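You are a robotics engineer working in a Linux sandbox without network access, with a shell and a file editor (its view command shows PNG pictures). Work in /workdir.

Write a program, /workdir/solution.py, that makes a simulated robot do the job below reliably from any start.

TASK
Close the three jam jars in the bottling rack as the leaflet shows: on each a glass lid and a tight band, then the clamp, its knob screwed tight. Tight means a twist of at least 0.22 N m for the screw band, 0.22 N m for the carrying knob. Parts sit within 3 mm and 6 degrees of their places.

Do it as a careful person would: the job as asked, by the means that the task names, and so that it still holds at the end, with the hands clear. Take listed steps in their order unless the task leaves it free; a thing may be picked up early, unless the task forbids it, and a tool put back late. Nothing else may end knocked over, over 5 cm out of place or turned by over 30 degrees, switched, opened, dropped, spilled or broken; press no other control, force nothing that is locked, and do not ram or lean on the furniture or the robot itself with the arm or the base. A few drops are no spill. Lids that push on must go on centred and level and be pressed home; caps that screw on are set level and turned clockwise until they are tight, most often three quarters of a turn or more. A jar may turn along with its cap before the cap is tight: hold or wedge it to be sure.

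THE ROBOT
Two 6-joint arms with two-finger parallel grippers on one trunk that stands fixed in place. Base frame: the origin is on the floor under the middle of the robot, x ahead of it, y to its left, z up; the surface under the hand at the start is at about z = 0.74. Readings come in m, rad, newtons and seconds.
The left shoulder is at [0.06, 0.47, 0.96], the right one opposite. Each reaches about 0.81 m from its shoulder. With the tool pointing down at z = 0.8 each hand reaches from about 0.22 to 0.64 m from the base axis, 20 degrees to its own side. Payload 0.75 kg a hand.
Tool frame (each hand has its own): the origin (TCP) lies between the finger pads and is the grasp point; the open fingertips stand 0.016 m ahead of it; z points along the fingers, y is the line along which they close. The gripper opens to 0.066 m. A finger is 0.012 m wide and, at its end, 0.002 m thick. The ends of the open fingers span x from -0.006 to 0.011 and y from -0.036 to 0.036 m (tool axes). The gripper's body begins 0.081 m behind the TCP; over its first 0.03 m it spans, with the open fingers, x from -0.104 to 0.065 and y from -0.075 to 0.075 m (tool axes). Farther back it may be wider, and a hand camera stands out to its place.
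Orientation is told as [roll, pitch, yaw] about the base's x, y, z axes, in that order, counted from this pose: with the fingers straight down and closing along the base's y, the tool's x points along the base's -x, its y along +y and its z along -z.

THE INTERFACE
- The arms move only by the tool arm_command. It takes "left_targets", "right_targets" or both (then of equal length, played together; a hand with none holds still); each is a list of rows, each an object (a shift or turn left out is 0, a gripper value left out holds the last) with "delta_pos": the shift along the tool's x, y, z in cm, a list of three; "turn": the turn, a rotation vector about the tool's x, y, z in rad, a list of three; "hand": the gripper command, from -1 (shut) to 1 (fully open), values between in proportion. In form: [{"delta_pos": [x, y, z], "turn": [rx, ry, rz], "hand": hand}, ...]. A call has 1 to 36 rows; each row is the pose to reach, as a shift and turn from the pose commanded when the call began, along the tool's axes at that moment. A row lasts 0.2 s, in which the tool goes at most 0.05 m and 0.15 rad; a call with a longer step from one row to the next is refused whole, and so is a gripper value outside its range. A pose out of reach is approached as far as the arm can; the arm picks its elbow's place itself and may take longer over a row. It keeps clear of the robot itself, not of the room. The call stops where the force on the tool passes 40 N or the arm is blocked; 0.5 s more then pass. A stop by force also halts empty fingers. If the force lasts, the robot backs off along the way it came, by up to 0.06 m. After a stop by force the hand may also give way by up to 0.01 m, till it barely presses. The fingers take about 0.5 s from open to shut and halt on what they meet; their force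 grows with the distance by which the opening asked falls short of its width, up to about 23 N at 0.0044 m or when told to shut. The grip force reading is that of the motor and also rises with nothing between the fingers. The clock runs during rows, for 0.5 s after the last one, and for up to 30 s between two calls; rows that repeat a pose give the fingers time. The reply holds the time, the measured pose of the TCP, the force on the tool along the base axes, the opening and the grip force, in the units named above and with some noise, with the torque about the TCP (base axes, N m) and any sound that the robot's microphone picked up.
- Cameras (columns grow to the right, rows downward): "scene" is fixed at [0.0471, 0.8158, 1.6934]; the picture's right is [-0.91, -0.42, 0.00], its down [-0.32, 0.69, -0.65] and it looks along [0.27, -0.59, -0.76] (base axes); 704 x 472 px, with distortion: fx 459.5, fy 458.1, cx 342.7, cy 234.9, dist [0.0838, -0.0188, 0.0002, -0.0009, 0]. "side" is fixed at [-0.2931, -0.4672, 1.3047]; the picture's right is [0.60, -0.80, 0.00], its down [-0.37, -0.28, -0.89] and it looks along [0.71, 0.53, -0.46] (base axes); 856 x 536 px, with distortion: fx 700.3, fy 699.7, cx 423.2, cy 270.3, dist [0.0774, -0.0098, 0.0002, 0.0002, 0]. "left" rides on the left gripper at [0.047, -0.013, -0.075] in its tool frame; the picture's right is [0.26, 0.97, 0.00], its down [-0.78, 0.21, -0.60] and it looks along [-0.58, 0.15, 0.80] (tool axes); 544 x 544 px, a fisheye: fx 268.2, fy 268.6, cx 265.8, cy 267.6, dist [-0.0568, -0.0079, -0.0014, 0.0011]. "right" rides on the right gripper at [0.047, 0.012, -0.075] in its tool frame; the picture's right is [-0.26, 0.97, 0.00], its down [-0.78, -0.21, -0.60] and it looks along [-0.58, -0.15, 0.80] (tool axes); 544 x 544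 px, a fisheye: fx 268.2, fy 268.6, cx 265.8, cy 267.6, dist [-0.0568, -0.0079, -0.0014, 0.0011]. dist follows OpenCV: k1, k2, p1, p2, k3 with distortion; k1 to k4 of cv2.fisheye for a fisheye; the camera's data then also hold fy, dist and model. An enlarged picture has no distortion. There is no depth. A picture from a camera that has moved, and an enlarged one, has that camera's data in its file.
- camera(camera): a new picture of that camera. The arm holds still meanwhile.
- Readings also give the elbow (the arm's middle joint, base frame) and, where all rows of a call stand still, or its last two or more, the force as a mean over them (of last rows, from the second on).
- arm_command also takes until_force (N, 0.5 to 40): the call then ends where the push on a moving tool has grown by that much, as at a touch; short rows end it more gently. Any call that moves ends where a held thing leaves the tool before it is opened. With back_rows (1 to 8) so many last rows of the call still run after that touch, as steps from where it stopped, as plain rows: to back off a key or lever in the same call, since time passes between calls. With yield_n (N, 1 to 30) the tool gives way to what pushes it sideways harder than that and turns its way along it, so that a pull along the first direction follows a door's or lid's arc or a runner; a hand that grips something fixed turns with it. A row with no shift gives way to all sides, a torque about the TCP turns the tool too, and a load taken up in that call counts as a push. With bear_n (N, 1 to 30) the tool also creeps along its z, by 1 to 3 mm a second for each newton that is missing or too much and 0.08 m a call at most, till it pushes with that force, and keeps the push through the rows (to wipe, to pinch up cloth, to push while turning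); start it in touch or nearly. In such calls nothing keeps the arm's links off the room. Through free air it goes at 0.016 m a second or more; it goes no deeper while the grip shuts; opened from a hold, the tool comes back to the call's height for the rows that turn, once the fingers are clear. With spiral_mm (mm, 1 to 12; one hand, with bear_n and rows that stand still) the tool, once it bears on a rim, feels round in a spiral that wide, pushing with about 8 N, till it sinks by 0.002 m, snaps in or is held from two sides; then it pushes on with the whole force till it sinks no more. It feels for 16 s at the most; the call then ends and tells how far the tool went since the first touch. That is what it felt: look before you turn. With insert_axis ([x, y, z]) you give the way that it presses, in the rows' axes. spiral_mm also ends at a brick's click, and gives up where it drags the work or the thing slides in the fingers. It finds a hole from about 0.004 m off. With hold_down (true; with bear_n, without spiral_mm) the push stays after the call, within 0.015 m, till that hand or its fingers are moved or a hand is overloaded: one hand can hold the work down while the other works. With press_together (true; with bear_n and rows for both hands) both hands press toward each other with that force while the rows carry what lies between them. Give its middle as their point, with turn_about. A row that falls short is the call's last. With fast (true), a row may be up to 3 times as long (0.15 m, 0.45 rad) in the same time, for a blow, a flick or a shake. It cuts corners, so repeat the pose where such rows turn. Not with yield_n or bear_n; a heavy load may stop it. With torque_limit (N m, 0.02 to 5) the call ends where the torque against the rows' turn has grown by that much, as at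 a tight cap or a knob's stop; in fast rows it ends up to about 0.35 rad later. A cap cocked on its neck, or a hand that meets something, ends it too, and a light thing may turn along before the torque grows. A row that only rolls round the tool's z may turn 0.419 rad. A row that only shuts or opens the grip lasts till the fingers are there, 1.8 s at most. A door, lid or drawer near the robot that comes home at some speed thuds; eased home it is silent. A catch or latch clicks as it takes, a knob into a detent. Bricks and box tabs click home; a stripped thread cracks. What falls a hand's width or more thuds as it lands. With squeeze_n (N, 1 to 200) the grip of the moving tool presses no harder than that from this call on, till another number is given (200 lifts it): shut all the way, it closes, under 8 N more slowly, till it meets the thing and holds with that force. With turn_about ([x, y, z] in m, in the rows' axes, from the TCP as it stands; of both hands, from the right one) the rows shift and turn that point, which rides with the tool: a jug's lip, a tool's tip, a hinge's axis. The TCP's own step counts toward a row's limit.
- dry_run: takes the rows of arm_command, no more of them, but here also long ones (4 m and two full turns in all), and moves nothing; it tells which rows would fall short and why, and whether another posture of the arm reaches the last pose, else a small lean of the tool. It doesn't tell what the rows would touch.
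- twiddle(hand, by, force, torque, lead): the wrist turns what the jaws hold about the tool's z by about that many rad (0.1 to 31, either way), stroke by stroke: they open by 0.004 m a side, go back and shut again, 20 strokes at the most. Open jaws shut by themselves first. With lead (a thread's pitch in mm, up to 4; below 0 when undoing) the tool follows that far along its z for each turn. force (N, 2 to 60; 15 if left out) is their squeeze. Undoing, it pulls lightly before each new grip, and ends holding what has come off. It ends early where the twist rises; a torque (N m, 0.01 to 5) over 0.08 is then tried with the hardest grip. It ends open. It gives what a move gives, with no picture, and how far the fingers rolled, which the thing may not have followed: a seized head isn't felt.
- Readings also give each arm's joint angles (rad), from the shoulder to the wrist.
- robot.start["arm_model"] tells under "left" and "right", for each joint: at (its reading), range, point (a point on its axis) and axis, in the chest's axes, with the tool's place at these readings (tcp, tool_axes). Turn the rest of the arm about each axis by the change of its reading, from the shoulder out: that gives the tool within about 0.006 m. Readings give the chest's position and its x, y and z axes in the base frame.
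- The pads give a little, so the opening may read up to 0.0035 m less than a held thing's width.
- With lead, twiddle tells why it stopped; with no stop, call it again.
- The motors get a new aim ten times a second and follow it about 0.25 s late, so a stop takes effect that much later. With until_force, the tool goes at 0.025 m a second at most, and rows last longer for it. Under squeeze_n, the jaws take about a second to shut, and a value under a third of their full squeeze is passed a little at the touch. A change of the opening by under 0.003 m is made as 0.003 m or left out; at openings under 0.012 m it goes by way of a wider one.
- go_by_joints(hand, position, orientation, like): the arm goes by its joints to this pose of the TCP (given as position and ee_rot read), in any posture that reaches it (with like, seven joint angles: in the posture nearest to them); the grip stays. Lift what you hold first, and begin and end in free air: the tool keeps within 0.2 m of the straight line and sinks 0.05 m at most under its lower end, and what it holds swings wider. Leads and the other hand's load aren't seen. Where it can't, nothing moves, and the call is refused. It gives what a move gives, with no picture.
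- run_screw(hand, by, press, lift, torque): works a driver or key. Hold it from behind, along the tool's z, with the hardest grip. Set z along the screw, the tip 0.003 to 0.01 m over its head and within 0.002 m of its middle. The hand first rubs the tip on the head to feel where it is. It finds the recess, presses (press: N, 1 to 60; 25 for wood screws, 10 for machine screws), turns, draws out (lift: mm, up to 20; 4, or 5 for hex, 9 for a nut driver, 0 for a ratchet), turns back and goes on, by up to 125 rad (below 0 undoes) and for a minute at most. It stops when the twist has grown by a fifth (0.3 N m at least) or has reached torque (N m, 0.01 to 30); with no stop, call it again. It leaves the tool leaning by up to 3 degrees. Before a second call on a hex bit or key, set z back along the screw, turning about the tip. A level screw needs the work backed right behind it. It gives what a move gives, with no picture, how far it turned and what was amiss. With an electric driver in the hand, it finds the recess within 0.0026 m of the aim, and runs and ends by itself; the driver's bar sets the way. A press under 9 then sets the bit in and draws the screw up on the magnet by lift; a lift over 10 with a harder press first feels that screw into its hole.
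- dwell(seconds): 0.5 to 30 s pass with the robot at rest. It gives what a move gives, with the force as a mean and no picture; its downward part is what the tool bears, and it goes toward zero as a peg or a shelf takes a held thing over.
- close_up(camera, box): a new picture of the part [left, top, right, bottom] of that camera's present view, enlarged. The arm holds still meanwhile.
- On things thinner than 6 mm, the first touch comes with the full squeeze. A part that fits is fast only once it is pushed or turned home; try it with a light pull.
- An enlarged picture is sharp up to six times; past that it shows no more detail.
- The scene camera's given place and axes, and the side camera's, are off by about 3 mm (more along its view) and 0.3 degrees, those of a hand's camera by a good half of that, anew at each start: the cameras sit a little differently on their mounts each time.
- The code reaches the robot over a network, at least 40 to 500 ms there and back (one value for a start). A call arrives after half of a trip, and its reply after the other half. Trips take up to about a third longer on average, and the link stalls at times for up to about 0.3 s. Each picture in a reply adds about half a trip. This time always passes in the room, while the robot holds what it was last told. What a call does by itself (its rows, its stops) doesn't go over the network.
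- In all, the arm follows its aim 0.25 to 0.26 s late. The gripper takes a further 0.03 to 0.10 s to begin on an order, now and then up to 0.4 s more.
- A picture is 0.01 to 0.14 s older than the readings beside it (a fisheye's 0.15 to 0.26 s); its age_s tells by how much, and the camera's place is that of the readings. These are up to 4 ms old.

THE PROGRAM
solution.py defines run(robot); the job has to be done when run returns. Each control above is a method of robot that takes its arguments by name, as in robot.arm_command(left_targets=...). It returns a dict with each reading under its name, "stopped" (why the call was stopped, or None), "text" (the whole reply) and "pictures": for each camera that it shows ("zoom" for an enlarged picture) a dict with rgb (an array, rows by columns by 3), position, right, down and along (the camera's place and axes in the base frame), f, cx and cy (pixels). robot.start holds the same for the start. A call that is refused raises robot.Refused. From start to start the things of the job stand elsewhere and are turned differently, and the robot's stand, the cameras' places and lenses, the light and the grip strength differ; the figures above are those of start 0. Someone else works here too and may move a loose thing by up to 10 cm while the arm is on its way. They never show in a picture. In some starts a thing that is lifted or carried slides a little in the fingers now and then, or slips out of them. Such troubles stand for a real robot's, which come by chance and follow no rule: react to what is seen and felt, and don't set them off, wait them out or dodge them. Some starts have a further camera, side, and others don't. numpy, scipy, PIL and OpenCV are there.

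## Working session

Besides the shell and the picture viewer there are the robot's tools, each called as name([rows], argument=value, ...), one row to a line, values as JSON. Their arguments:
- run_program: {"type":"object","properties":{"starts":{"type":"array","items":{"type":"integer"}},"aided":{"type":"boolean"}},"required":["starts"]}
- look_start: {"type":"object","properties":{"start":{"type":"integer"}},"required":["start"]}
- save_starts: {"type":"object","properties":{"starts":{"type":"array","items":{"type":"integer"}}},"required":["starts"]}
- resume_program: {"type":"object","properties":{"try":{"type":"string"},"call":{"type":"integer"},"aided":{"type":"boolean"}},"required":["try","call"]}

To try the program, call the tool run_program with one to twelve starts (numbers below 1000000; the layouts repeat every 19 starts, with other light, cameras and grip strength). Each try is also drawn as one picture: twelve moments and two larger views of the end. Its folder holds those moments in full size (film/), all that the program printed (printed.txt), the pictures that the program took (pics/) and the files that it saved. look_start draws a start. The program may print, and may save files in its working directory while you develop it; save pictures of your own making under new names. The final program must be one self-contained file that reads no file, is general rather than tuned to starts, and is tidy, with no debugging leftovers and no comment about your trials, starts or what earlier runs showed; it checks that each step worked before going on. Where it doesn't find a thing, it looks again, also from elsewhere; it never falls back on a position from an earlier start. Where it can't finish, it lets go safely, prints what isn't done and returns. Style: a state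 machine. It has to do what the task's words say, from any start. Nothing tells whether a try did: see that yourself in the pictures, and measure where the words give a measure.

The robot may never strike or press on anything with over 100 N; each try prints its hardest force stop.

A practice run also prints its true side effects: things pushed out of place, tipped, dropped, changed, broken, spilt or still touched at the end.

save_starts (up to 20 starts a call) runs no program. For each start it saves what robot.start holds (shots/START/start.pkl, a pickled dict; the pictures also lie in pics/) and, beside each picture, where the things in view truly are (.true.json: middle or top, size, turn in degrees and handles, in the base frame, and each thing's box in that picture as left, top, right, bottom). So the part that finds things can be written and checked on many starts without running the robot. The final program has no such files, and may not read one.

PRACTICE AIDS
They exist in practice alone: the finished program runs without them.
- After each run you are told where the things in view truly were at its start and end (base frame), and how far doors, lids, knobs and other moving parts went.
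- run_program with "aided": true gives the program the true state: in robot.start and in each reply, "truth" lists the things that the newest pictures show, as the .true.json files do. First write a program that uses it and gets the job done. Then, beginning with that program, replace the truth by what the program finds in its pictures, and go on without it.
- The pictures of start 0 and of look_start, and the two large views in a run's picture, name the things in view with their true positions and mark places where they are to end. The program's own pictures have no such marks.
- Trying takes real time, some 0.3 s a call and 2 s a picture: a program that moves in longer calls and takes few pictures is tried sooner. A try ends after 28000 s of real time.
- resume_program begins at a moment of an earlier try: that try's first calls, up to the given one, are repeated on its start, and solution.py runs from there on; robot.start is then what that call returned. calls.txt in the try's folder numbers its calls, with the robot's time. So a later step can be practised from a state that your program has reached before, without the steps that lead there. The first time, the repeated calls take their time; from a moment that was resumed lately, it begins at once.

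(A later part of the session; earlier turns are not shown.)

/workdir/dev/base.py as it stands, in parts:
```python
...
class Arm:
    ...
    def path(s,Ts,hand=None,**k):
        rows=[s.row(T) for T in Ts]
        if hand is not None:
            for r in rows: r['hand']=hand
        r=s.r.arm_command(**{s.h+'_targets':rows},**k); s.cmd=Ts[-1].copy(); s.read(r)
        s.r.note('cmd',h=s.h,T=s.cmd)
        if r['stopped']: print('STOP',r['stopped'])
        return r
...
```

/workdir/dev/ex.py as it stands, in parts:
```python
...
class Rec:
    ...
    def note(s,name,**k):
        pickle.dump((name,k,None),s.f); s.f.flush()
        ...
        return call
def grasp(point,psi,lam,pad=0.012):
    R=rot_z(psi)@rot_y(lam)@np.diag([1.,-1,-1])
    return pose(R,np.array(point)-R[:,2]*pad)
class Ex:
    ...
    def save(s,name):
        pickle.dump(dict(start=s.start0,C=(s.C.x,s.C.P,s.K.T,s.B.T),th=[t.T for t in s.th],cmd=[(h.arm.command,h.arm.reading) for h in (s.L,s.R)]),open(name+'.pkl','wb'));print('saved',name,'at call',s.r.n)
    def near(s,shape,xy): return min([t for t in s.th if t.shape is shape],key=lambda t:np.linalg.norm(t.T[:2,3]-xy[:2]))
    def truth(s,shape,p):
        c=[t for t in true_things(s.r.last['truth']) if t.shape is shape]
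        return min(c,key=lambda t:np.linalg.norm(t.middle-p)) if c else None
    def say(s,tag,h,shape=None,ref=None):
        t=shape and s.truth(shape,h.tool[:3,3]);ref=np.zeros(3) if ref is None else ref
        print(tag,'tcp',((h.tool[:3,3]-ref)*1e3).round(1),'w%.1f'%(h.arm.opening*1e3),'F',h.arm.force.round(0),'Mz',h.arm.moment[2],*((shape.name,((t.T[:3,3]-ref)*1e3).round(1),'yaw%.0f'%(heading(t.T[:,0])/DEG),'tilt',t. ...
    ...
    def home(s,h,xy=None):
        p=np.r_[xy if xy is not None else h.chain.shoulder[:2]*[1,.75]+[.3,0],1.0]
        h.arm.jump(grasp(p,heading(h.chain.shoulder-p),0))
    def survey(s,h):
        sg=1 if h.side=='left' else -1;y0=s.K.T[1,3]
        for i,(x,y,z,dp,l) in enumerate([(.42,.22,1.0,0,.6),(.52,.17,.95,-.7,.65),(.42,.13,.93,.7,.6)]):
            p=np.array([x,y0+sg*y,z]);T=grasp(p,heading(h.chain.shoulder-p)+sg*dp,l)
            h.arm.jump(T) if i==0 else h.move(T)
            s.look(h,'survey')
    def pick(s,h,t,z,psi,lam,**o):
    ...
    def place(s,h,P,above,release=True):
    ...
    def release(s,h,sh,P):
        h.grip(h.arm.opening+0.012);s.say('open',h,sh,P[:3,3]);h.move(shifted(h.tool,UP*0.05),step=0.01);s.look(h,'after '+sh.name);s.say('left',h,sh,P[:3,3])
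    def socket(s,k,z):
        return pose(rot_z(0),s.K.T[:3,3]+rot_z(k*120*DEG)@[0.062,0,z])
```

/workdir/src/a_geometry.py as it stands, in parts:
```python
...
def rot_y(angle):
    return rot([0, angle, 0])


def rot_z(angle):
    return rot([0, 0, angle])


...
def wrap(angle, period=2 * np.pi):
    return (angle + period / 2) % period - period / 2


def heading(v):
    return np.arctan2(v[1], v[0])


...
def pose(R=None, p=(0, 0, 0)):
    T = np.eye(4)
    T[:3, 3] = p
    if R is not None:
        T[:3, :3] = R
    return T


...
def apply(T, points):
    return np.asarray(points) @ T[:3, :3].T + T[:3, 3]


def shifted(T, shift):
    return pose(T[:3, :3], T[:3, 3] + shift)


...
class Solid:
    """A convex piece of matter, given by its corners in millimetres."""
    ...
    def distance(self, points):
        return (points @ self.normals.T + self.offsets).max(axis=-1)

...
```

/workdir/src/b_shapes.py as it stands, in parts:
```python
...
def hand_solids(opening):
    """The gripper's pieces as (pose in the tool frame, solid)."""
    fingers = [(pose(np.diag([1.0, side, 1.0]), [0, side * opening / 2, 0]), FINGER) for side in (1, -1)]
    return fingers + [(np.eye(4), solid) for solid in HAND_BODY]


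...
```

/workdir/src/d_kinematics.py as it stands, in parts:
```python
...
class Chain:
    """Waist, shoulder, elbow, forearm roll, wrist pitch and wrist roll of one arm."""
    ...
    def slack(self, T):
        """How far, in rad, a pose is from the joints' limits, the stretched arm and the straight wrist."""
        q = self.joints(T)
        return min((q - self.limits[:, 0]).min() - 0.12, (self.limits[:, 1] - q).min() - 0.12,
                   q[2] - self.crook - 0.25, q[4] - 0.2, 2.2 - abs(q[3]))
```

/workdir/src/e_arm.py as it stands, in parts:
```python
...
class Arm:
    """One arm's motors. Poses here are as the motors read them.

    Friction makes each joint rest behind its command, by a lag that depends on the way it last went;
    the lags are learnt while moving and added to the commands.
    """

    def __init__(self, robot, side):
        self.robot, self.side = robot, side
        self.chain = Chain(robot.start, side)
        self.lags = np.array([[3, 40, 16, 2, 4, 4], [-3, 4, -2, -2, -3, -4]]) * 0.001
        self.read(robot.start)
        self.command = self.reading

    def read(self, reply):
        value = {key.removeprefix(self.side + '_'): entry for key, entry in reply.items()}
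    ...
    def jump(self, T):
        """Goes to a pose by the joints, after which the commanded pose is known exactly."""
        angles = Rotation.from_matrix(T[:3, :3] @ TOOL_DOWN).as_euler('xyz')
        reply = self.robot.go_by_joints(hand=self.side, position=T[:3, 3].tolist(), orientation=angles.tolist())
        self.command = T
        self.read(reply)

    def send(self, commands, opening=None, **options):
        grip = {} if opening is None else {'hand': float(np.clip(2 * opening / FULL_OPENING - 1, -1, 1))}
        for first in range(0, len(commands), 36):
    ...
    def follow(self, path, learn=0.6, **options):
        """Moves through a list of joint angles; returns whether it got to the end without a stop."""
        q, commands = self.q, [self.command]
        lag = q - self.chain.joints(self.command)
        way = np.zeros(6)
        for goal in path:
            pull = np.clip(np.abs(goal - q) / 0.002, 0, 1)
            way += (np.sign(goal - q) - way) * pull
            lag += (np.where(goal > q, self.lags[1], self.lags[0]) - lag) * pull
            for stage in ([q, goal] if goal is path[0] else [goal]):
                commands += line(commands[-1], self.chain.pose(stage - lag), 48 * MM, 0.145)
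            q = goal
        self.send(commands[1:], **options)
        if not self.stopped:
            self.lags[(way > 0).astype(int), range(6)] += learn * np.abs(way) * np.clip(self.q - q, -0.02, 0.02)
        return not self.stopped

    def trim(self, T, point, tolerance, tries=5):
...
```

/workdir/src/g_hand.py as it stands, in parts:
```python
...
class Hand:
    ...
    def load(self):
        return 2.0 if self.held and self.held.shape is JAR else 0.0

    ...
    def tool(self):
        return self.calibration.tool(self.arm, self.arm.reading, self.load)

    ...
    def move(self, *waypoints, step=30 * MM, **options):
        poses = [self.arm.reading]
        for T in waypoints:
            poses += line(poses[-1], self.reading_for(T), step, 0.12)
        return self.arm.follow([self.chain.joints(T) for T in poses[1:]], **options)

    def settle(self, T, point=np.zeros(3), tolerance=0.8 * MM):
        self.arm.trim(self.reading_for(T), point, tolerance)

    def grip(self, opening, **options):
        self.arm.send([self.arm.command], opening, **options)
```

```bash
cd /workdir; for s in 17 36 55; do grep -h "2026" runs/008_start$s/printed.txt; done; grep -v "^roll" runs/008_start36/printed.txt | head -78 | cut -c1-120; grep -h "^roll" runs/008_start17/printed.txt | head -22 | awk '{printf "%s %s| ", $(NF-3),$(NF-2)}'
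```

```text
/workdir/runs/008_start17 Thu Dec 24 04:42:07 2026
Thu Dec 24 04:44:55 2026
Thu Dec 24 04:47:20 2026
/workdir/runs/008_start36 Thu Dec 24 04:42:12 2026
Thu Dec 24 04:45:24 2026
Thu Dec 24 04:49:06 2026
/workdir/runs/008_start55 Thu Dec 24 04:42:11 2026
Thu Dec 24 04:45:15 2026
Thu Dec 24 04:48:16 2026
/workdir/runs/008_start36 Thu Dec 24 04:42:12 2026
  look survey [ -5.    0.7   3.4  -5.3 -49.2  53.5] rack 94 0.53 1.4 board 149 0.75 3.7
  look survey [ 3.6 -1.9 -2.6 10.8 -2.2  4.8] rack 148 0.47 3.0 board 115 0.69 1.2
  look survey [-1.5  1.5 -0.7 -6.  -2.5 -3.1] rack 33 0.64 0.1 board 122 0.68 3.2
  look pre band [ 0.5  0.4 -1.7  4.9  1.9  1.2] rack 0 0.0 0.0 board 47 0.64 1.8
MOVED
  look pre band [ 0.  -0.3 -0.2  1.2  0.8  0.2] rack 20 0.55 0.2 board 65 0.63 0.3
down tcp [-0.4 -2.  -0.6] w66.0 F [-2. -5.  6.] Mz -0.01 band [  1.   0. -22.] yaw4 tilt 0
settled tcp [-0.4 -0.3 -0.6] w66.0 F [ -7. -11.   3.] Mz -0.06 band [  1.   0. -22.] yaw4 tilt 0
shut tcp [ 0.5 -0.7 -0.6] w50.1 F [-4. -4.  4.] Mz 0.05 band [  1.  -1. -21.] yaw4 tilt 0
  look held band [-0.3 -0.2  1.2  1.6  0.6 -0.7] rack 16 0.57 0.1 board 44 0.6 0.0
  slip [-0.8 -0.6  0.4] tilt 1
  look over band [-0.  -0.  -0.5  2.  -0.4 -1.5] rack 23 0.48 0.1 board 3 0.29 0.0
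  slip [-0.5  0.5 -0.1] tilt 0
  look hover band [-0.7 -0.7 -0.9  0.   2.   0.3] rack 16 0.21 0.1 board 10 0.44 0.2
hover tcp [-1.2 -1.7 27.5] w49.9 F [3. 3. 4.] Mz -0.01 band [ 0. -2.  6.] yaw4 tilt 0
in tcp [-0.3 -0.6 21.3] w49.9 F [ -9. -18.   5.] Mz -0.02 band [ 0. -1.  0.] yaw3 tilt 0
open tcp [ 0.2  0.4 21.2] w61.9 F [ -5. -10.   5.] Mz 0.01 band [0. 0. 0.] yaw3 tilt 0
  look after band [-0.3 -0.2  0.4  0.8  0.2 -0.1] rack 22 0.58 0.0 board 54 0.63 0.4
left tcp [-0.9 -1.8 67.7] w61.9 F [-1. -0. -9.] Mz 0.01 band [0. 0. 0.] yaw3 tilt 0
  look survey [ -1.9   2.6  -1.9  11.3  -0.3 -29. ] rack 218 0.47 0.9 board 135 0.74 2.0
  look survey [  4.    0.6   2.8  -6.2 -11.2  -0.7] rack 124 0.49 1.5 board 112 0.66 1.4
  look survey [ 0.7  2.9 -0.3 10.1 11.9 10.8] rack 172 0.5 1.5 board 110 0.69 0.7
  look pre jar [ 0.4 -0.2 -3.1 -1.6  2.1 -2.3] rack 0 0.0 0.2 board 64 0.66 1.6
down tcp [ 0.   0.2 -0.3] w66.0 F [ 4. -2.  6.] Mz 0.04 jar [  0.   0. -78.] yaw-114 tilt 0
settled tcp [ 0.   0.2 -0.3] w66.0 F [ 4. -2.  6.] Mz 0.04 jar [  0.   0. -78.] yaw-114 tilt 0
shut tcp [-0.3  0.3 -0.7] w41.9 F [-1. -0.  7.] Mz 0.02 jar [  0.   0. -78.] yaw-114 tilt 0
  look held jar [-0.   0.3  0.1 -1.5  0.4  1. ] rack 0 0.0 0.0 board 21 0.57 0.1
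  slip [-0.8  0.3 -0.1] tilt 0
  look over jar [-0.2  0.5 -2.3 -0.7  1.3 -1.7] rack 32 0.65 0.1 board 99 0.77 0.1
  slip [ 0.7 -1.1 -0.5] tilt 1
  look hover jar [ 0.1 -0.3 -0.1 -2.1  0.1 -2. ] rack 20 0.65 0.1 board 97 0.77 0.1
hover tcp [  0.8   0.2 103.5] w41.9 F [-16.  14.  -2.] Mz -0.05 jar [-0.  -0.7 27. ] yaw-120 tilt 1
in tcp [ 0.2  0.  98.1] w41.9 F [ 16. -14.  -3.] Mz -0.01 jar [-0.  -0.7 21. ] yaw-120 tilt 0
in tcp [-0.3  0.4 90.2] w41.9 F [ 6. -3.  2.] Mz 0.02 jar [-0.  -0.7 13. ] yaw-120 tilt 0
in tcp [-0.   0.5 82.3] w41.9 F [ 3. -4.  4.] Mz 0.05 jar [-0.  -0.7  5. ] yaw-120 tilt 0
in tcp [ 0.2  0.5 77.1] w41.9 F [ 6. -5.  7.] Mz 0.04 jar [-0.  -0.7  0. ] yaw-120 tilt 0
open tcp [ 0.4  0.9 75.8] w53.8 F [ 6. -5.  4.] Mz 0.08 jar [-0.  -0.7  0. ] yaw-120 tilt 0
  look after jar [ 0.5 -0.2 -0.  -1.1  1.1 -1.3] rack 7 0.41 0.3 board 108 0.75 0.5
left tcp [  0.2   1.  121.8] w53.8 F [ -3.   2. -10.] Mz 0.04 jar [-0.  -0.7  0. ] yaw-120 tilt 0
  look pre lid [ 0.6 -0.3 -1.4 -1.  -0.6 -1. ] rack 14 0.29 1.5 board 85 0.75 0.9
down tcp [-0.5  0.4 -0.6] w65.8 F [2. 1. 5.] Mz 0.08 lid [  0.    0.  -21.5] yaw-88 tilt 0
settled tcp [-0.3  0.5  0.8] w65.8 F [-1.  0. -6.] Mz 0.02 lid [  0.    0.  -21.5] yaw-88 tilt 0
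shut tcp [ 1.3 -1.   1.5] w40.8 F [-1.  1. -1.] Mz 0.04 lid [  2.   -1.  -21.5] yaw-88 tilt 1
  look held lid [ 0.6 -0.2  0.6 -0.3  0.8 -0.8] rack 3 0.29 1.6 board 79 0.76 0.4
  slip [-1.7  0.9 -0. ] tilt 0
  look over lid [ 0.3 -0.1 -0.7 -2.1 -1.9 -1.6] rack 34 0.68 0.1 board 79 0.69 0.3
  slip [-0.2 -0.5 -0.3] tilt 0
  look hover lid [ 0.7  0.1  0.2 -0.3  0.3 -0.1] rack 34 0.66 0.3 board 77 0.68 0.2
hover tcp [ 0.4  0.5 31.7] w40.8 F [-16.  13.  -2.] Mz 0.0 lid [-0.   0.3  9.7] yaw-88 tilt 0
in tcp [ 0.5  0.5 26.6] w40.8 F [ 5. -4.  6.] Mz -0.01 lid [1.  0.3 4.7] yaw-88 tilt 1
in tcp [-0.1  0.4 21.8] w40.8 F [-2.  2.  4.] Mz -0.04 lid [ 1.   0.3 -0.3] yaw-88 tilt 1
open tcp [-0.2  0.2 21.5] w52.8 F [ 5. -2.  5.] Mz 0.02 lid [ 1.   0.3 -0.3] yaw-88 tilt 0
  look after lid [ 0.7  0.1  0.4 -1.3  0.7 -1.7] rack 35 0.65 0.1 board 91 0.72 0.5
left tcp [-0.4 -0.  70.2] w52.8 F [ -3.   2. -10.] Mz -0.01 lid [ 1.   0.3 -0.3] yaw-88 tilt 0
  look pre band [ 0.  -0.4 -0.3 -2.7  2.1 -0.4] rack 3 0.33 0.2 board 72 0.57 0.4
down tcp [-0.1  0.   0. ] w65.8 F [ 3. -7.  4.] Mz -0.01 band [  0.   0. -21.] yaw3 tilt 0
settled tcp [-0.1  0.   0. ] w65.8 F [ 3. -7.  4.] Mz -0.01 band [  0.   0. -21.] yaw3 tilt 0
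shut tcp [ 0.3  0.1 -0.6] w50.8 F [-4.  4.  6.] Mz -0.1 band [  0.   0. -21.] yaw4 tilt 0
  look held band [ 0.3 -0.1  0.2 -0.3  0.9 -1.4] rack 5 0.41 0.9 board 62 0.57 0.3
  slip [-0.6  0.2 -0.4] tilt 0
  look over band [ 0.5  0.3 -0.7 -0.6 -1.1 -1. ] rack 37 0.65 0.0 board 87 0.69 0.2
  slip [-0.4  0.1  0.7] tilt 0
  look hover band [ 0.5  0.1  0.2 -0.3 -0.  -0.8] rack 34 0.7 0.2 board 85 0.66 0.0
hover tcp [-0.2  1.1 37.6] w50.8 F [-15.  10.   0.] Mz 0.0 band [-0.   0.3 17. ] yaw3 tilt 0
in tcp [ 0.   0.3 33.6] w50.8 F [ 6. -2.  6.] Mz 0.01 band [ 1.  -0.7 13. ] yaw3 tilt 0
in tcp [-1.1  0.6 25.4] w50.8 F [ 4. -3.  6.] Mz 0.04 band [-0.  -0.7  5. ] yaw3 tilt 0
in tcp [-0.7  0.5 22.2] w50.8 F [ 5. -4. 11.] Mz 0.04 band [-0.  -0.7  1. ] yaw3 tilt 0
saved band at call 104
Thu Dec 24 04:45:24 2026
 # 160 arm_command stopped in row 4 (left hand): the held thing left the tool; the commanded pose is now the measured on
 # 169 arm_command stopped in row 4 (left hand): the held thing left the tool; the commanded pose is now the measured on
open tcp [ 5.1  8.1 89.7] w61.9 F [-8.  8.  1.] Mz -0.05 band [ 7.   7.3 74. ] yaw174 tilt 0
  look after band [ 0.2  0.3  0.7 -1.3 -0.5 -0.7] rack 5 0.15 0.2 board 101 0.01 0.0
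left tcp [  5.9   7.3 144.7] w61.9 F [-3.  2. -8.] Mz 0.03 band [ 7.   7.3 74. ] yaw174 tilt 0
Thu Dec 24 04:49:06 2026
] yaw-20| ] yaw-49| ] yaw-77| ] yaw-105| ] yaw-134| ] yaw-163| ] yaw171| ] yaw142| ] yaw113| ] yaw85| ] yaw59| ] yaw30| ] yaw2| ] yaw-27| ] yaw-55| ] yaw-84| ] yaw-112| ] yaw-141| ] yaw-168| ] yaw173| ] yaw172| ] yaw173| 
```

```bash
cd /workdir
cat > t.py <<'E'
import sys; sys.path.insert(0,'dev')
from ex import *
st=pickle.load(open('shots/8/start.pkl','rb'))
def surface(solid,sp=0.005):
    h=ConvexHull(solid.corners);P=[]
    for a,b,c in solid.corners[h.simplices]:
        n=int(max(np.linalg.norm(b-a),np.linalg.norm(c-a),np.linalg.norm(b-c))/sp)+1
        P+=[a+(b-a)*i/n+(c-a)*j/n for i in range(n+1) for j in range(n+1-i)]
    P=np.array(P);return P[np.unique(np.round(P/sp*1.5),axis=0,return_index=True)[1]]
pts={s:np.vstack([surface(x) for x in s.solids]) for s in (RACK,JAR,BAND)}
CAM=Solid(box([38,66],[-26,26],[-97,-70]))
for y0 in (0,0.05,0.1):
  for k in (0,1,2,3):
    for side in ('left','right'):
        K=Chain(st,side);R=np.array([.495,y0,.752]);S=[R+rot_z(i*120*DEG)@[.062,0,0] for i in range(3)]
        P=np.vstack([pts[RACK]+R]+[pts[BAND]+S[i]+UP*.08 for i in range(3) if i!=k]);P=P[P[:,2]>.81]
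        if k==3:P=P[P[:,2]<.86]
        g=S[k]+UP*.086 if k<3 else R+UP*.137;rad=heading(K.shoulder-g);out=[]
        for lam in range(0,70,10):
            ok=[]
            for th in range(-90,91,3):
                T=grasp(g,rad+th*DEG,lam*DEG)
                good=K.slack(T)>0.1
                if good:
                    X=apply(inv(T),P);good=min(s.distance(apply(inv(a),X)).min() for a,s in hand_solids(.059 if k<3 else .045)+[(np.eye(4),CAM)])>0.003
                ok.append(good)
            e=np.flatnonzero(np.diff(np.r_[0,ok,0]))*3-90
            if len(e): out.append('%d:'%lam+','.join('%d..%d'%(a,b-3) for a,b in e.reshape(-1,2)))
        print(y0,k,side[0],'D%.3f'%np.linalg.norm((K.shoulder-g)[:2]),'  '.join(out))
E
python3 t.py
```

```text
0 0 l D0.684 40:-33..-33,18..33
0 0 r D0.684 40:-33..-18,33..33
0 1 l D0.580 0:-90..-90,-72..45,63..90  10:-90..87  20:-87..87  30:-84..84  40:-81..-15,15..81  50:-75..-18,18..75  60:-72..-21,21..72
0 1 r D0.662 30:-36..-12  40:-45..-9,42..45  50:-48..-21  60:-48..-21
0 2 l D0.661 30:12..36  40:-45..-42,9..45  50:21..48  60:21..48
0 2 r D0.580 0:-90..-63,-45..72,90..90  10:-87..90  20:-87..87  30:-84..84  40:-81..-15,15..81  50:-75..-18,18..75  60:-72..-21,21..72
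0 3 l D0.640 20:-33..33  30:-54..54  40:-57..57  50:-60..-15,15..60  60:-60..-15,15..60
0 3 r D0.641 20:-33..33  30:-54..54  40:-57..57  50:-60..-15,15..60  60:-60..-15,15..60
0.05 0 l D0.651 20:6..18  30:-42..-39,15..42  40:-51..-39,15..51  50:-51..-48  60:-51..-48
0.05 0 r D0.719 
0.05 1 l D0.545 0:-75..39,57..87  10:-90..84  20:-90..84  30:-90..84  40:-90..-18,18..84  50:-87..-15,15..75  60:-81..-24,24..75
0.05 1 r D0.702 40:-18..-12  50:-30..-21  60:-30..-24
0.05 2 l D0.623 20:-51..-36,9..51  30:-60..-45,9..60  40:-63..-45,6..63  50:18..63  60:18..60
0.05 2 r D0.617 10:-24..24  20:-57..57  30:-63..63  40:-66..-3,3..66  50:-63..-18,18..63  60:-60..-18,18..60
0.05 3 l D0.605 10:-45..45  20:-69..69  30:-72..72  40:-72..72  50:-72..-15,15..72  60:-69..-15,15..69
0.05 3 r D0.678 30:-24..24  40:-42..42  50:-45..-6,6..45  60:-48..-15,15..48
0.1 0 l D0.620 10:-12..12  20:-54..-42,3..54  30:-63..-42,12..63  40:-63..-42,12..60  50:-63..-51  60:-60..-51
0.1 0 r D0.756 
0.1 1 l D0.513 0:-81..36,54..84  10:-90..78  20:-90..78  30:-90..78  40:-90..-21,21..81  50:-90..-18,18..72  60:-90..-27,27..69
0.1 1 r D0.743 
0.1 2 l D0.585 10:-84..-24,6..84  20:-84..-42,6..84  30:-81..-48,6..81  40:-78..-48,12..78  50:18..75  60:21..69
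0.1 2 r D0.656 30:-39..39  40:-48..48  50:-51..-15,15..51  60:-48..-15,15..48
0.1 3 l D0.571 0:-90..90  10:-90..90  20:-90..90  30:-90..90  40:-87..87  50:-84..-18,18..84  60:-81..-18,18..81
0.1 3 r D0.717 40:-9..9  50:-27..27  60:-33..-15,15..33
```

```bash
cd /workdir && python3 - <<'E'
s=open('dev/ex.py').read()
s=s.replace("""def grasp(point,psi,lam,pad=0.012):
    R=rot_z(psi)@rot_y(lam)@np.diag([1.,-1,-1])
    return pose(R,np.array(point)-R[:,2]*pad)""","""def grasp(point,psi,lam):
    R=rot_z(psi)@rot_y(lam)@np.diag([1.,-1,-1])
    return pose(R,np.array(point)-R@[0.004*np.clip(lam/.4,-1,1),0,0.016])""")
open('dev/ex.py','w').write(s)
s=open('src/e_arm.py').read()
s=s.replace("""        self.lags = np.array([[3, 40, 16, 2, 4, 4], [-3, 4, -2, -2, -3, -4]]) * 0.001
""","""        self.lags = self.USUAL_LAGS.copy()
""").replace('''added to the commands.
    """
''','''added to the commands.
    """
    USUAL_LAGS = np.array([[3, 40, 16, 2, 4, 4], [-3, 4, -2, -2, -3, -4]]) * 0.001
''').replace("""np.clip(self.q - q, -0.02, 0.02)
""","""np.clip(self.q - q, -0.02, 0.02)
            self.lags = self.USUAL_LAGS + np.clip(self.lags - self.USUAL_LAGS, -0.03, 0.03)
""")
s=s.replace("""            self.read(reply)
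            if self.stopped:
                break""","""            self.read(reply)
            self.robot.note('cmd', h=self.side, T=self.command)
            if self.stopped:
                break""")
open('src/e_arm.py','w').write(s)
E
cat > solution.py <<'E'
import sys,os; sys.path.insert(0,'/workdir/dev')
from ex import *
def run(robot):
    v=int(os.getcwd().split('start')[-1])//19
    e=Ex(robot);L,R=e.L,e.R
    e.home(R);e.survey(L)
    rad=lambda h,T:heading(h.chain.shoulder-T[:3,3])
    lam=[40,44,40,44][v]*DEG;psi=rad(L,e.socket(0,0))+29*DEG
    j=e.near(JAR,np.array([.63,.30]));y=heading(j.T[:,0]);a=rad(L,j.T);a+=wrap(psi+y-a,60*DEG);e.pick(L,j,0.063,a,lam)
    P=e.socket(0,.010);P[:3,:3]=rot_z(y+psi-a);e.place(L,P,0.027)
    l=e.near(LID,np.array([.45,.25]));a=110*DEG;e.pick(L,l,0.0065,a,lam)
    P=e.socket(0,.080);P[:3,:3]=rot_z(psi-a)@l.T[:3,:3];e.place(L,P,0.009);L.move(shifted(L.tool,UP*.07));e.home(L)
    e.survey(R);psi=-psi
    b=e.near(BAND,np.array([.43,-.31]));a=rad(R,b.T);e.pick(R,b,0.008,a,lam)
    P=e.socket(0,.080);P[:3,:3]=rot_z(psi-a)@b.T[:3,:3];e.place(R,P,0.017,False);P=e.socket(0,0)
    e.save('band');print(time.ctime(),R.arm.lags*1e3)
    r0=rad(R,P);lo,hi=r0-[34,38,34,38][v]*DEG,r0-17*DEG
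    for i in range(42):
        z=e.truth(BAND,R.tool[:3,3]).T[2,3]+0.008;G=lambda a:grasp([*P[:2,3],z],a,lam)
        R.grip(0.058);R.move(*[G(a) for a in np.linspace(psi,hi,4)[1:]]);e0=gap(G(hi),R.tool)[:3]*1e3;R.settle(G(hi),tolerance=0.0012)
        R.grip(0,**({'squeeze_n':12} if v>1 else {}))
        R.move(*[G(a) for a in np.linspace(hi,lo,5)[1:]],learn=0);psi=lo;e.say('stroke %s %s'%(e0.round(1),(gap(G(lo),R.tool)[:3]*1e3).round(1)),R,BAND,P[:3,3])
        if R.arm.moment[2]>0.5: break
    e.release(R,BAND,P);print(time.ctime(),R.arm.lags*1e3)
E
```

```text
(no output)
```

run_program(starts=[8,27,46,65], aided=true)

```text
start 8: the program ran to its end; ended at 436 s after 235 calls; force stops 0; side effects: none; picture: runs/009_start8/film.png
truly, at the start (base frame, m): plum jam jar middle [0.342, 0.145, 0.777], turned 160.0 degrees; glass lid middle [0.446, 0.253, 0.759], turned -134.0 degrees; plum jam jar middle [0.665, 0.141, 0.789], turned 164.0 degrees; glass lid middle [0.35, 0.309, 0.747], turned -109.0 degrees; plum jam jar middle [0.633, 0.296, 0.789], turned -153.0 degrees; glass lid middle [0.452, 0.138, 0.759], turned -16.0 degrees; three-armed clamp middle [0.646, -0.211, 0.76], turned 10.0 degrees; screw band middle [0.433, -0.307, 0.762], turned 54.0 degrees; screw band middle [0.331, -0.112, 0.75], turned -111.0 degrees; screw band middle [0.405, -0.22, 0.762], turned 113.0 degrees; carrying knob middle [0.477, -0.163, 0.769], turned -47.0 degrees; bottling rack middle [0.495, 0.0, 0.814], turned -90.0 degrees; preserving board middle [0.535, 0.0, 0.746], turned -90.0 degrees
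truly, at the end (base frame, m): plum jam jar middle [0.342, 0.145, 0.777], turned 160.0 degrees; glass lid middle [0.556, -0.001, 0.837], turned -80.0 degrees; plum jam jar middle [0.665, 0.141, 0.789], turned 164.0 degrees; glass lid middle [0.35, 0.309, 0.747], turned -109.0 degrees; plum jam jar middle [0.556, -0.001, 0.799], turned -150.0 degrees; glass lid middle [0.452, 0.138, 0.759], turned -16.0 degrees; three-armed clamp middle [0.646, -0.212, 0.76], turned 10.0 degrees; screw band middle [0.556, -0.001, 0.836], turned -146.0 degrees; screw band middle [0.331, -0.112, 0.75], turned -111.0 degrees; screw band middle [0.405, -0.22, 0.762], turned 113.0 degrees; carrying knob middle [0.477, -0.163, 0.769], turned -47.0 degrees; bottling rack middle [0.495, 0.0, 0.814], turned -90.0 degrees; preserving board middle [0.535, 0.0, 0.746], turned -90.0 degrees; jam batch leaflet middle [0.882, -0.019, 0.873], turned -89.0 degrees; pastry board middle [0.53, 0.0, 0.534], turned -90.0 degrees; gingerbread gable middle [0.59, 0.245, 0.587], turned -90.0 degrees
0. ] w50.2 F [-19. -24.   3.] Mz 0.19 band [-0.  0. 77.] yaw92 tilt 0
stroke [ 0.2  0.  -0. ] [-0.8  0.6 -0.1] tcp [-7.9 -0.6 99.7] w51.0 F [-18. -23.   2.] Mz 0.21 band [-0.  0. 77.] yaw75 tilt 0
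stroke [-0.4  0.2  0.1] [-1.1  0.6 -0.1] tcp [-8.2 -0.6 99.7] w49.9 F [-18. -24.   2.] Mz 0.24 band [-0.  0. 77.] yaw59 tilt 0
stroke [0.3 0.1 0. ] [-0.2  0.4 -0.3] tcp [-7.3 -0.8 99.5] w50.4 F [-18. -24.   2.] Mz 0.23 band [-0.  0. 77.] yaw42 tilt 0
stroke [-0.1 -0.6  0.2] [-1.3  0.6 -0.8] tcp [-8.4 -0.6 99. ] w50.9 F [-18. -24.   1.] Mz 0.18 band [-0.  0. 76.] yaw25 tilt 0
stroke [-0.2  0.6 -0.4] [-0.5  1.  -0.5] tcp [-7.6 -0.2 98.3] w49.9 F [-17. -24.   1.] Mz 0.21 band [-0.  0. 76.] yaw8 tilt 0
stroke [-0.3  0.3  0.6] [-0.6  0.6  0.6] tcp [-7.7 -0.6 99.4] w50.6 F [-20. -26.   3.] Mz 0.19 band [-0.  0. 76.] yaw-9 tilt 0
stroke [ 0.1  0.8 -0.3] [-1.1  0.7 -0.2] tcp [-8.2 -0.5 98.6] w50.9 F [-17. -23.   2.] Mz 0.17 band [-1.  0. 76.] yaw-25 tilt 0
stroke [ 0.7 -0.3 -0. ] [-0.4  0.7  0.1] tcp [-7.5 -0.5 98.9] w50.2 F [-18. -25.   3.] Mz 0.17 band [-0.  0. 76.] yaw-42 tilt 0
stroke [-0.4 -0.4 -0.2] [-1.1  0.5 -0.3] tcp [-8.2 -0.7 98.5] w50.6 F [-20. -25.   2.] Mz 0.19 band [-0.  0. 75.] yaw-59 tilt 0
stroke [ 0.  -0.2  0.4] [-1.1  0.8  0.5] tcp [-8.2 -0.4 98.3] w50.6 F [-18. -25.   2.] Mz 0.23 band [-0.  0. 75.] yaw-75 tilt 0
stroke [0.1 0.4 0.1] [-1.2  0.2 -0.7] tcp [-8.3 -1.  97.1] w49.9 F [-18. -25.   3.] Mz 0.18 band [-0. -1. 75.] yaw-92 tilt 0
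stroke [ 0.5  0.2 -0.6] [-0.6  0.8 -0.6] tcp [-7.7 -0.4 97.2] w50.9 F [-20. -26.   3.] Mz 0.2 band [-0.  0. 75.] yaw-109 tilt 0
stroke [-1.2 -0.3 -0.4] [-1.1  1.1 -0.3] tcp [-8.2 -0.1 97.5] w50.2 F [-19. -25.   2.] Mz 0.17 band [-0.  0. 75.] yaw-125 tilt 0
stroke [1.1 0.  0.3] [-0.3  0.4  0.3] tcp [-7.4 -0.8 98.1] w49.9 F [-18. -25.   3.] Mz 0.26 band [-1. -1. 75.] yaw-142 tilt 0
stroke [-0.1 -0.3  0.3] [-1.5  0.9 -0.4] tcp [-8.6 -0.3 97.4] w50.1 F [-19. -25.   2.] Mz 0.38 band [-0.  0. 74.] yaw-147 tilt 0
stroke [ 0.3  0.4 -0.2] [-3.5  1.3 -0.3] tcp [-10.6   0.2  96.6] w49.6 F [-25. -30.   5.] Mz 0.63 band [ 2.  1. 75.] yaw-148 tilt 3
open tcp [-11.6   0.1  96.5] w61.4 F [-11. -15.  -1.] Mz 0.17 band [-1. -1. 74.] yaw-146 tilt 0
  look after band [ 0.3 -0.1  0.1  0.1  0.1 -1.1] rack 0 0.0 0.0 board 70 0.69 0.1
left tcp [-11.9  -0.4 146.4] w61.4 F [ -2.  -3. -10.] Mz 0.17 band [-1. -1. 74.] yaw-146 tilt 0
Thu Dec 24 05:07:14 2026 [[ 2.11  56.458 16.554  0.296 10.267  8.68 ]
 [-3.256  4.311 -8.04  -4.239 -2.323  0.903]]

start 27: the program ran to its end; ended at 345 s after 229 calls; force stops 0; side effects: none; picture: runs/009_start27/film.png
truly, at the start (base frame, m): plum jam jar middle [0.342, 0.145, 0.777], turned 160.0 degrees; glass lid middle [0.446, 0.253, 0.759], turned -134.0 degrees; plum jam jar middle [0.665, 0.141, 0.789], turned 164.0 degrees; glass lid middle [0.35, 0.309, 0.747], turned -109.0 degrees; plum jam jar middle [0.633, 0.296, 0.789], turned -153.0 degrees; glass lid middle [0.452, 0.138, 0.759], turned -16.0 degrees; three-armed clamp middle [0.646, -0.211, 0.76], turned 10.0 degrees; screw band middle [0.433, -0.307, 0.762], turned 54.0 degrees; screw band middle [0.331, -0.112, 0.75], turned -111.0 degrees; screw band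 middle [0.405, -0.22, 0.762], turned 113.0 degrees; carrying knob middle [0.477, -0.163, 0.769], turned -47.0 degrees; bottling rack middle [0.495, 0.0, 0.814], turned -90.0 degrees; preserving board middle [0.535, 0.0, 0.746], turned -90.0 degrees
truly, at the end (base frame, m): plum jam jar middle [0.342, 0.145, 0.777], turned 160.0 degrees; glass lid middle [0.557, 0.001, 0.837], turned -83.0 degrees; plum jam jar middle [0.665, 0.141, 0.789], turned 164.0 degrees; glass lid middle [0.35, 0.309, 0.747], turned -109.0 degrees; plum jam jar middle [0.557, 0.0, 0.799], turned -153.0 degrees; glass lid middle [0.452, 0.138, 0.759], turned -16.0 degrees; three-armed clamp middle [0.646, -0.212, 0.76], turned 10.0 degrees; screw band middle [0.557, 0.0, 0.836], turned -150.0 degrees; screw band middle [0.331, -0.112, 0.75], turned -111.0 degrees; screw band middle [0.405, -0.22, 0.762], turned 113.0 degrees; carrying knob middle [0.477, -0.163, 0.769], turned -47.0 degrees; bottling rack middle [0.495, 0.0, 0.814], turned -90.0 degrees; preserving board middle [0.535, 0.0, 0.746], turned -90.0 degrees; jam batch leaflet middle [0.882, -0.019, 0.873], turned -89.0 degrees; pastry board middle [0.53, 0.0, 0.534], turned -90.0 degrees; gingerbread gable middle [0.59, 0.245, 0.587], turned -90.0 degrees
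truly, parts that move: linen top drawer slides from 0 (shut) to 230 (open) mm: 0 at the start, 0 to 0 on the way, 0 at the end; linen second drawer slides from 0 (shut) to 230 (open) mm: 0 at the start, 0 to 0 on the way, 0 at the end
0.1 78. ] yaw174 tilt 1
stroke [-0.3 -0.3 -0.5] [ 0.9 -0.3 -0.2] tcp [ -7.3  -1.1 100.1] w50.3 F [-18. -25.   3.] Mz 0.19 band [-0.   0.1 78. ] yaw154 tilt 0
stroke [0.4 0.3 0.4] [ 1.2 -0.4  0.2] tcp [ -7.   -1.2 100.5] w50.0 F [-16. -25.   4.] Mz 0.18 band [-0.   0.1 78. ] yaw133 tilt 0
stroke [ 0.1 -0.2  0.4] [ 1.1 -0.8 -0.1] tcp [ -7.1  -1.6 100.2] w50.3 F [-18. -25.   2.] Mz 0.21 band [-0.   0.1 77. ] yaw113 tilt 0
stroke [ 0.  -1.   0.4] [ 0.7 -0.7 -0.2] tcp [-7.5 -1.5 99.1] w50.7 F [-20. -26.   4.] Mz 0.17 band [-0.   0.1 77. ] yaw91 tilt 0
stroke [-0.5  1.4 -0.3] [ 1.  -0.3 -0.1] tcp [-7.2 -1.1 99.2] w50.7 F [-17. -25.   3.] Mz 0.2 band [-0.   0.1 77. ] yaw72 tilt 1
stroke [0.7 0.1 0.5] [ 1.6 -0.3  0.1] tcp [-6.6 -1.1 99.4] w50.7 F [-17. -25.   3.] Mz 0.21 band [-0.   0.1 77. ] yaw51 tilt 0
stroke [ 0.4  0.6 -0.7] [ 1.3 -0.  -0.7] tcp [-6.9 -0.8 98.5] w49.6 F [-19. -25.   3.] Mz 0.2 band [-0.   0.1 77. ] yaw31 tilt 1
stroke [ 0.  -0.3  0.3] [ 0.8 -0.7 -0.2] tcp [-7.4 -1.5 99.1] w50.3 F [-17. -25.   2.] Mz 0.17 band [-0.   0.1 76. ] yaw9 tilt 0
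stroke [-0.5 -0.4  0.4] [ 1.5 -0.5 -0. ] tcp [-6.7 -1.3 98.2] w50.7 F [-19. -26.   3.] Mz 0.2 band [ 1.   0.1 76. ] yaw-11 tilt 1
stroke [ 0.4  0.1 -0.1] [ 1.1 -0.8 -0.4] tcp [-7.1 -1.6 97.9] w50.7 F [-17. -25.   3.] Mz 0.15 band [-1.   0.1 76. ] yaw-32 tilt 0
stroke [ 1.   0.3 -0.6] [ 0.7 -0.6 -0.5] tcp [-7.5 -1.4 97.8] w50.3 F [-18. -25.   2.] Mz 0.2 band [-1.   0.1 76. ] yaw-52 tilt 1
stroke [-0.5 -0.4  0.9] [ 0.5 -0.   0.3] tcp [-7.7 -0.8 98.6] w50.0 F [-18. -25.   3.] Mz 0.18 band [-0.   1.1 75. ] yaw-73 tilt 1
stroke [-1.2 -0.1 -0.5] [1.3 0.1 1. ] tcp [-6.9 -0.7 98.3] w50.3 F [-17. -25.   3.] Mz 0.21 band [-0.   1.1 75. ] yaw-94 tilt 1
stroke [ 0.  -1.  -0.4] [ 0.6 -0.5 -0.5] tcp [-7.6 -1.3 96.7] w50.7 F [-18. -26.   3.] Mz 0.21 band [-0.   0.1 75. ] yaw-114 tilt 0
stroke [0.6 0.1 0.2] [ 1.6 -0.3 -0. ] tcp [-6.6 -1.1 97.2] w51.1 F [-17. -25.   2.] Mz 0.2 band [-0.   0.1 75. ] yaw-134 tilt 0
stroke [-0.3 -0.1  0.4] [ 0.6 -0.1  0.3] tcp [-7.6 -0.9 97.6] w50.0 F [-18. -26.   3.] Mz 0.67 band [-0.   0.1 75. ] yaw-151 tilt 1
open tcp [-7.5 -1.5 97.8] w61.8 F [-13. -19.  -1.] Mz 0.26 band [-0.   0.1 74. ] yaw-150 tilt 0
  look after band [ 0.3 -0.4 -1.  -0.5  1.3 -0.3] rack 0 0.0 0.0 board 66 0.64 1.9
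left tcp [ -9.1  -0.6 146.4] w61.8 F [-2. -2. -9.] Mz 0.18 band [-0.   0.1 74. ] yaw-150 tilt 0
Thu Dec 24 05:04:02 2026 [[ 2.56  53.796 21.997  7.371  4.624  8.155]
 [-3.312  3.615  0.537 -4.043 -4.48  -6.38 ]]

start 46: the program ran to its end; ended at 1334 s after 494 calls; force stops 0; side effects: none; picture: runs/009_start46/film.png
truly, at the start (base frame, m): plum jam jar middle [0.342, 0.145, 0.777], turned 160.0 degrees; glass lid middle [0.446, 0.253, 0.759], turned -134.0 degrees; plum jam jar middle [0.665, 0.141, 0.789], turned 164.0 degrees; glass lid middle [0.35, 0.309, 0.747], turned -109.0 degrees; plum jam jar middle [0.633, 0.296, 0.789], turned -153.0 degrees; glass lid middle [0.452, 0.138, 0.759], turned -16.0 degrees; three-armed clamp middle [0.646, -0.211, 0.76], turned 10.0 degrees; screw band middle [0.433, -0.307, 0.762], turned 54.0 degrees; screw band middle [0.331, -0.112, 0.75], turned -111.0 degrees; screw band middle [0.405, -0.22, 0.762], turned 113.0 degrees; carrying knob middle [0.477, -0.163, 0.769], turned -47.0 degrees; bottling rack middle [0.495, 0.0, 0.814], turned -90.0 degrees; preserving board middle [0.535, 0.0, 0.746], turned -90.0 degrees
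truly, at the end (base frame, m): plum jam jar middle [0.342, 0.145, 0.777], turned 160.0 degrees; glass lid middle [0.562, 0.021, 0.837], turned -80.0 degrees; plum jam jar middle [0.672, 0.159, 0.789], turned 163.0 degrees; glass lid middle [0.35, 0.309, 0.747], turned -109.0 degrees; plum jam jar middle [0.562, 0.02, 0.799], turned -151.0 degrees; glass lid middle [0.459, 0.16, 0.759], turned -16.0 degrees; three-armed clamp middle [0.648, -0.193, 0.76], turned 9.0 degrees; screw band middle [0.451, -0.314, 0.75], turned 84.0 degrees; screw band middle [0.331, -0.112, 0.75], turned -111.0 degrees; screw band middle [0.407, -0.198, 0.762], turned 112.0 degrees; carrying knob middle [0.48, -0.143, 0.769], turned -48.0 degrees; bottling rack middle [0.5, 0.021, 0.814], turned -91.0 degrees; preserving board middle [0.54, 0.02, 0.746], turned -91.0 degrees
truly, parts that move: linen top drawer slides from 0 (shut) to 230 (open) mm: 0 at the start, 0 to 0 on the way, 0 at the end; linen second drawer slides from 0 (shut) to 230 (open) mm: 0 at the start, 0 to 0 on the way, 0 at the end
6.5   64.3] [-114.9 -136.6   63.2] tcp [-122.1 -137.8   86. ] w0.0 F [-10. -14.   2.] Mz 0.14 band [-150. -198.    0.] yaw112 tilt 0
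stroke [-107.7 -137.4   65.1] [-115.9 -136.1   62.3] tcp [-123.1 -137.3   85.1] w0.0 F [-10. -13.   2.] Mz 0.09 band [-150. -198.    0.] yaw112 tilt 0
stroke [-108.2 -137.1   65. ] [-114.3 -136.5   63.1] tcp [-121.5 -137.7   85.9] w0.1 F [-10. -14.   2.] Mz 0.07 band [-150. -198.    0.] yaw112 tilt 0
stroke [-108.9 -135.9   65.8] [-115.3 -137.    64. ] tcp [-122.5 -138.2   86.8] w0.0 F [-10. -14.   4.] Mz 0.09 band [-150. -198.    0.] yaw112 tilt 0
stroke [-108.  -134.6   65. ] [-116.2 -137.8   63.6] tcp [-123.4 -139.    86.4] w0.0 F [-10. -14.   2.] Mz 0.08 band [-150. -198.    0.] yaw112 tilt 0
stroke [-108.8 -138.    65.3] [-116.1 -137.    62.9] tcp [-123.2 -138.2   85.7] w0.0 F [ -9. -13.   2.] Mz 0.05 band [-150. -198.    0.] yaw112 tilt 0
stroke [-107.2 -136.7   65.3] [-116.4 -136.9   63.2] tcp [-123.5 -138.1   86. ] w0.0 F [-10. -14.   2.] Mz 0.15 band [-150. -198.    0.] yaw112 tilt 0
stroke [-109.4 -137.    66.8] [-116.1 -137.1   64.2] tcp [-123.2 -138.3   87. ] w0.0 F [-10. -13.   4.] Mz 0.08 band [-150. -198.    0.] yaw112 tilt 0
stroke [-109.4 -136.4   68. ] [-116.7 -138.2   65.1] tcp [-123.9 -139.4   87.9] w0.0 F [-10. -13.   3.] Mz 0.08 band [-150. -198.    0.] yaw112 tilt 0
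stroke [-108.9 -136.6   68.6] [-116.9 -137.4   64.7] tcp [-124.  -138.6   87.5] w0.0 F [-10. -14.   2.] Mz 0.08 band [-150. -198.    0.] yaw112 tilt 0
stroke [-108.8 -135.4   67.1] [-116.9 -138.    64.7] tcp [-124.  -139.2   87.5] w0.0 F [-10. -14.   2.] Mz 0.09 band [-150. -198.    0.] yaw112 tilt 0
stroke [-108.1 -136.5   67.1] [-117.2 -136.7   64.5] tcp [-124.3 -137.9   87.3] w0.3 F [-10. -14.   2.] Mz 0.13 band [-150. -198.    0.] yaw112 tilt 0
stroke [-108.3 -136.7   66. ] [-116.4 -137.5   64.1] tcp [-123.6 -138.7   86.9] w0.0 F [-10. -13.   2.] Mz 0.09 band [-150. -198.    0.] yaw112 tilt 0
stroke [-107.1 -136.2   68.5] [-116.2 -137.1   64.6] tcp [-123.4 -138.3   87.4] w0.0 F [-11. -12.   2.] Mz 0.07 band [-150. -198.    0.] yaw112 tilt 0
open tcp [-122.5 -138.9   87.6] w12.0 F [3. 3. 2.] Mz -0.09 band [-150. -198.    0.] yaw112 tilt 0
  look after band [ 0.3 -0.4 -0.1 -0.2 -1.8 -1.8] rack 39 0.06 0.0 board 66 0.31 1.5
left tcp [-225.7 -239.3  236.8] w12.0 F [ -1.   1. -10.] Mz 0.13 band [-150. -198.    0.] yaw112 tilt 0
Thu Dec 24 05:22:39 2026 [[ 31.67  10.    46.    32.    34.    22.  ]
 [ 27.   -26.    28.    28.    27.    26.  ]]

start 65: the program ran to its end; ended at 511 s after 244 calls; force stops 11, the hardest at 40 N; side effects: bottling band0 on the floor; picture: runs/009_start65/film.png
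truly, at the start (base frame, m): plum jam jar middle [0.342, 0.145, 0.777], turned 160.0 degrees; glass lid middle [0.446, 0.253, 0.759], turned -134.0 degrees; plum jam jar middle [0.665, 0.141, 0.789], turned 164.0 degrees; glass lid middle [0.35, 0.309, 0.747], turned -109.0 degrees; plum jam jar middle [0.633, 0.296, 0.789], turned -153.0 degrees; glass lid middle [0.452, 0.138, 0.759], turned -16.0 degrees; three-armed clamp middle [0.646, -0.211, 0.76], turned 10.0 degrees; screw band middle [0.433, -0.307, 0.762], turned 54.0 degrees; screw band middle [0.331, -0.112, 0.75], turned -111.0 degrees; screw band middle [0.405, -0.22, 0.762], turned 113.0 degrees; carrying knob middle [0.477, -0.163, 0.769], turned -47.0 degrees; bottling rack middle [0.495, 0.0, 0.814], turned -90.0 degrees; preserving board middle [0.535, 0.0, 0.746], turned -90.0 degrees
truly, at the end (base frame, m): plum jam jar middle [0.342, 0.145, 0.777], turned 160.0 degrees; glass lid middle [0.601, 0.093, 0.837], turned -64.0 degrees; plum jam jar middle [0.691, 0.183, 0.789], turned 164.0 degrees; glass lid middle [0.35, 0.309, 0.747], turned -109.0 degrees; plum jam jar middle [0.601, 0.093, 0.799], turned -141.0 degrees; glass lid middle [0.475, 0.184, 0.759], turned -16.0 degrees; three-armed clamp middle [0.671, -0.17, 0.76], turned 10.0 degrees; screw band middle [0.128, -0.23, 0.01], turned -11.0 degrees; screw band middle [0.331, -0.112, 0.75], turned -111.0 degrees; screw band middle [0.43, -0.177, 0.762], turned 113.0 degrees; carrying knob middle [0.501, -0.123, 0.769], turned -47.0 degrees; preserving board middle [0.561, 0.044, 0.746], turned -90.0 degrees; bottling rack middle [0.541, 0.083, 0.814], turned -81.0 degrees; pastry board middle [0.53, 0.0, 0.534], turned -90.0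 degrees; jam batch leaflet middle [0.882, -0.019, 0.873], turned -89.0 degrees; gingerbread gable middle [0.59, 0.245, 0.587], turned -90.0 degrees
truly, parts that move: linen top drawer slides from 0 (shut) to 230 (open) mm: 0 at the start, 0 to 0 on the way, -0 at the end; linen second drawer slides from 0 (shut) to 230 (open) mm: 0 at the start, 0 to 0 on the way, 0 at the end
ops so far: 6, the hardest at 40 N
 # 227 arm_command stops so far: 6, the hardest at 40 N
 # 228 arm_command stops so far: 6, the hardest at 40 N
 # 229 arm_command stops so far: 6, the hardest at 40 N
 # 230 arm_command stops so far: 6, the hardest at 40 N
 # 231 arm_command stops so far: 6, the hardest at 40 N
 # 232 arm_command stops so far: 6, the hardest at 40 N
stroke [ 1.3  5.9 21.4] [ 3.5 24.4 50.8] tcp [-4.7 23.6 73.1] w0.0 F [-19. -27.   4.] Mz 0.24 band [-146.  -188.9    0. ] yaw112 tilt 0
 # 233 arm_command stops so far: 6, the hardest at 40 N
 # 234 arm_command stops so far: 7, the hardest at 40 N | stopped in row 3 (right hand): the force on the tool passed its limit at 40 N (the readings are from after the stop); the commanded pose is now the measured one
 # 235 arm_command stops so far: 7, the hardest at 40 N
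 # 236 arm_command stops so far: 8, the hardest at 40 N | stopped in row 2 (right hand): the force on the tool passed its limit at 40 N (the readings are from after the stop); the commanded pose is now the measured one
 # 237 arm_command stops so far: 9, the hardest at 40 N | stopped in row 2 (right hand): the force on the tool passed its limit at 40 N (the readings are from after the stop); the commanded pose is now the measured one
 # 238 arm_command stops so far: 10, the hardest at 40 N | stopped in row 2 (right hand): the force on the tool passed its limit at 40 N (the readings are from after the stop); the commanded pose is now the measured one
 # 239 arm_command stops so far: 10, the hardest at 40 N
 # 240 arm_command stops so far: 10, the hardest at 40 N
 # 241 arm_command stops so far: 11, the hardest at 40 N | stopped in row 6 (right hand): the force on the tool passed its limit at 40 N (the readings are from after the stop); the commanded pose is now the measured one
stroke [ 9.  21.  64.3] [-15.5  12.    9.5] tcp [-23.7  11.2  31.8] w20.9 F [-10. -12.   4.] Mz 0.51 band [-127.  -176.9    0. ] yaw113 tilt 0
 # 242 arm_command stops so far: 11, the hardest at 40 N
open tcp [-23.1  11.8  32. ] w32.6 F [ 2.  4. -1.] Mz 0.16 band [-127.  -176.9    0. ] yaw113 tilt 0
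 # 243 arm_command stops so far: 11, the hardest at 40 N
  look after band [ 0.9  0.1  1.2 -1.2 -2.1 -3.2] rack 38 0.0 0.0 board 66 0.16 2.6
left tcp [-23.5  12.1  88.2] w32.8 F [-2. -3. -8.] Mz 0.2 band [-127.  -176.9    0. ] yaw113 tilt 0
Thu Dec 24 05:06:25 2026 [[  3.754  25.151  31.157   0.48   -7.004  17.302]
 [-32.245 -26.    -22.554 -10.166 -21.37  -13.032]]
```

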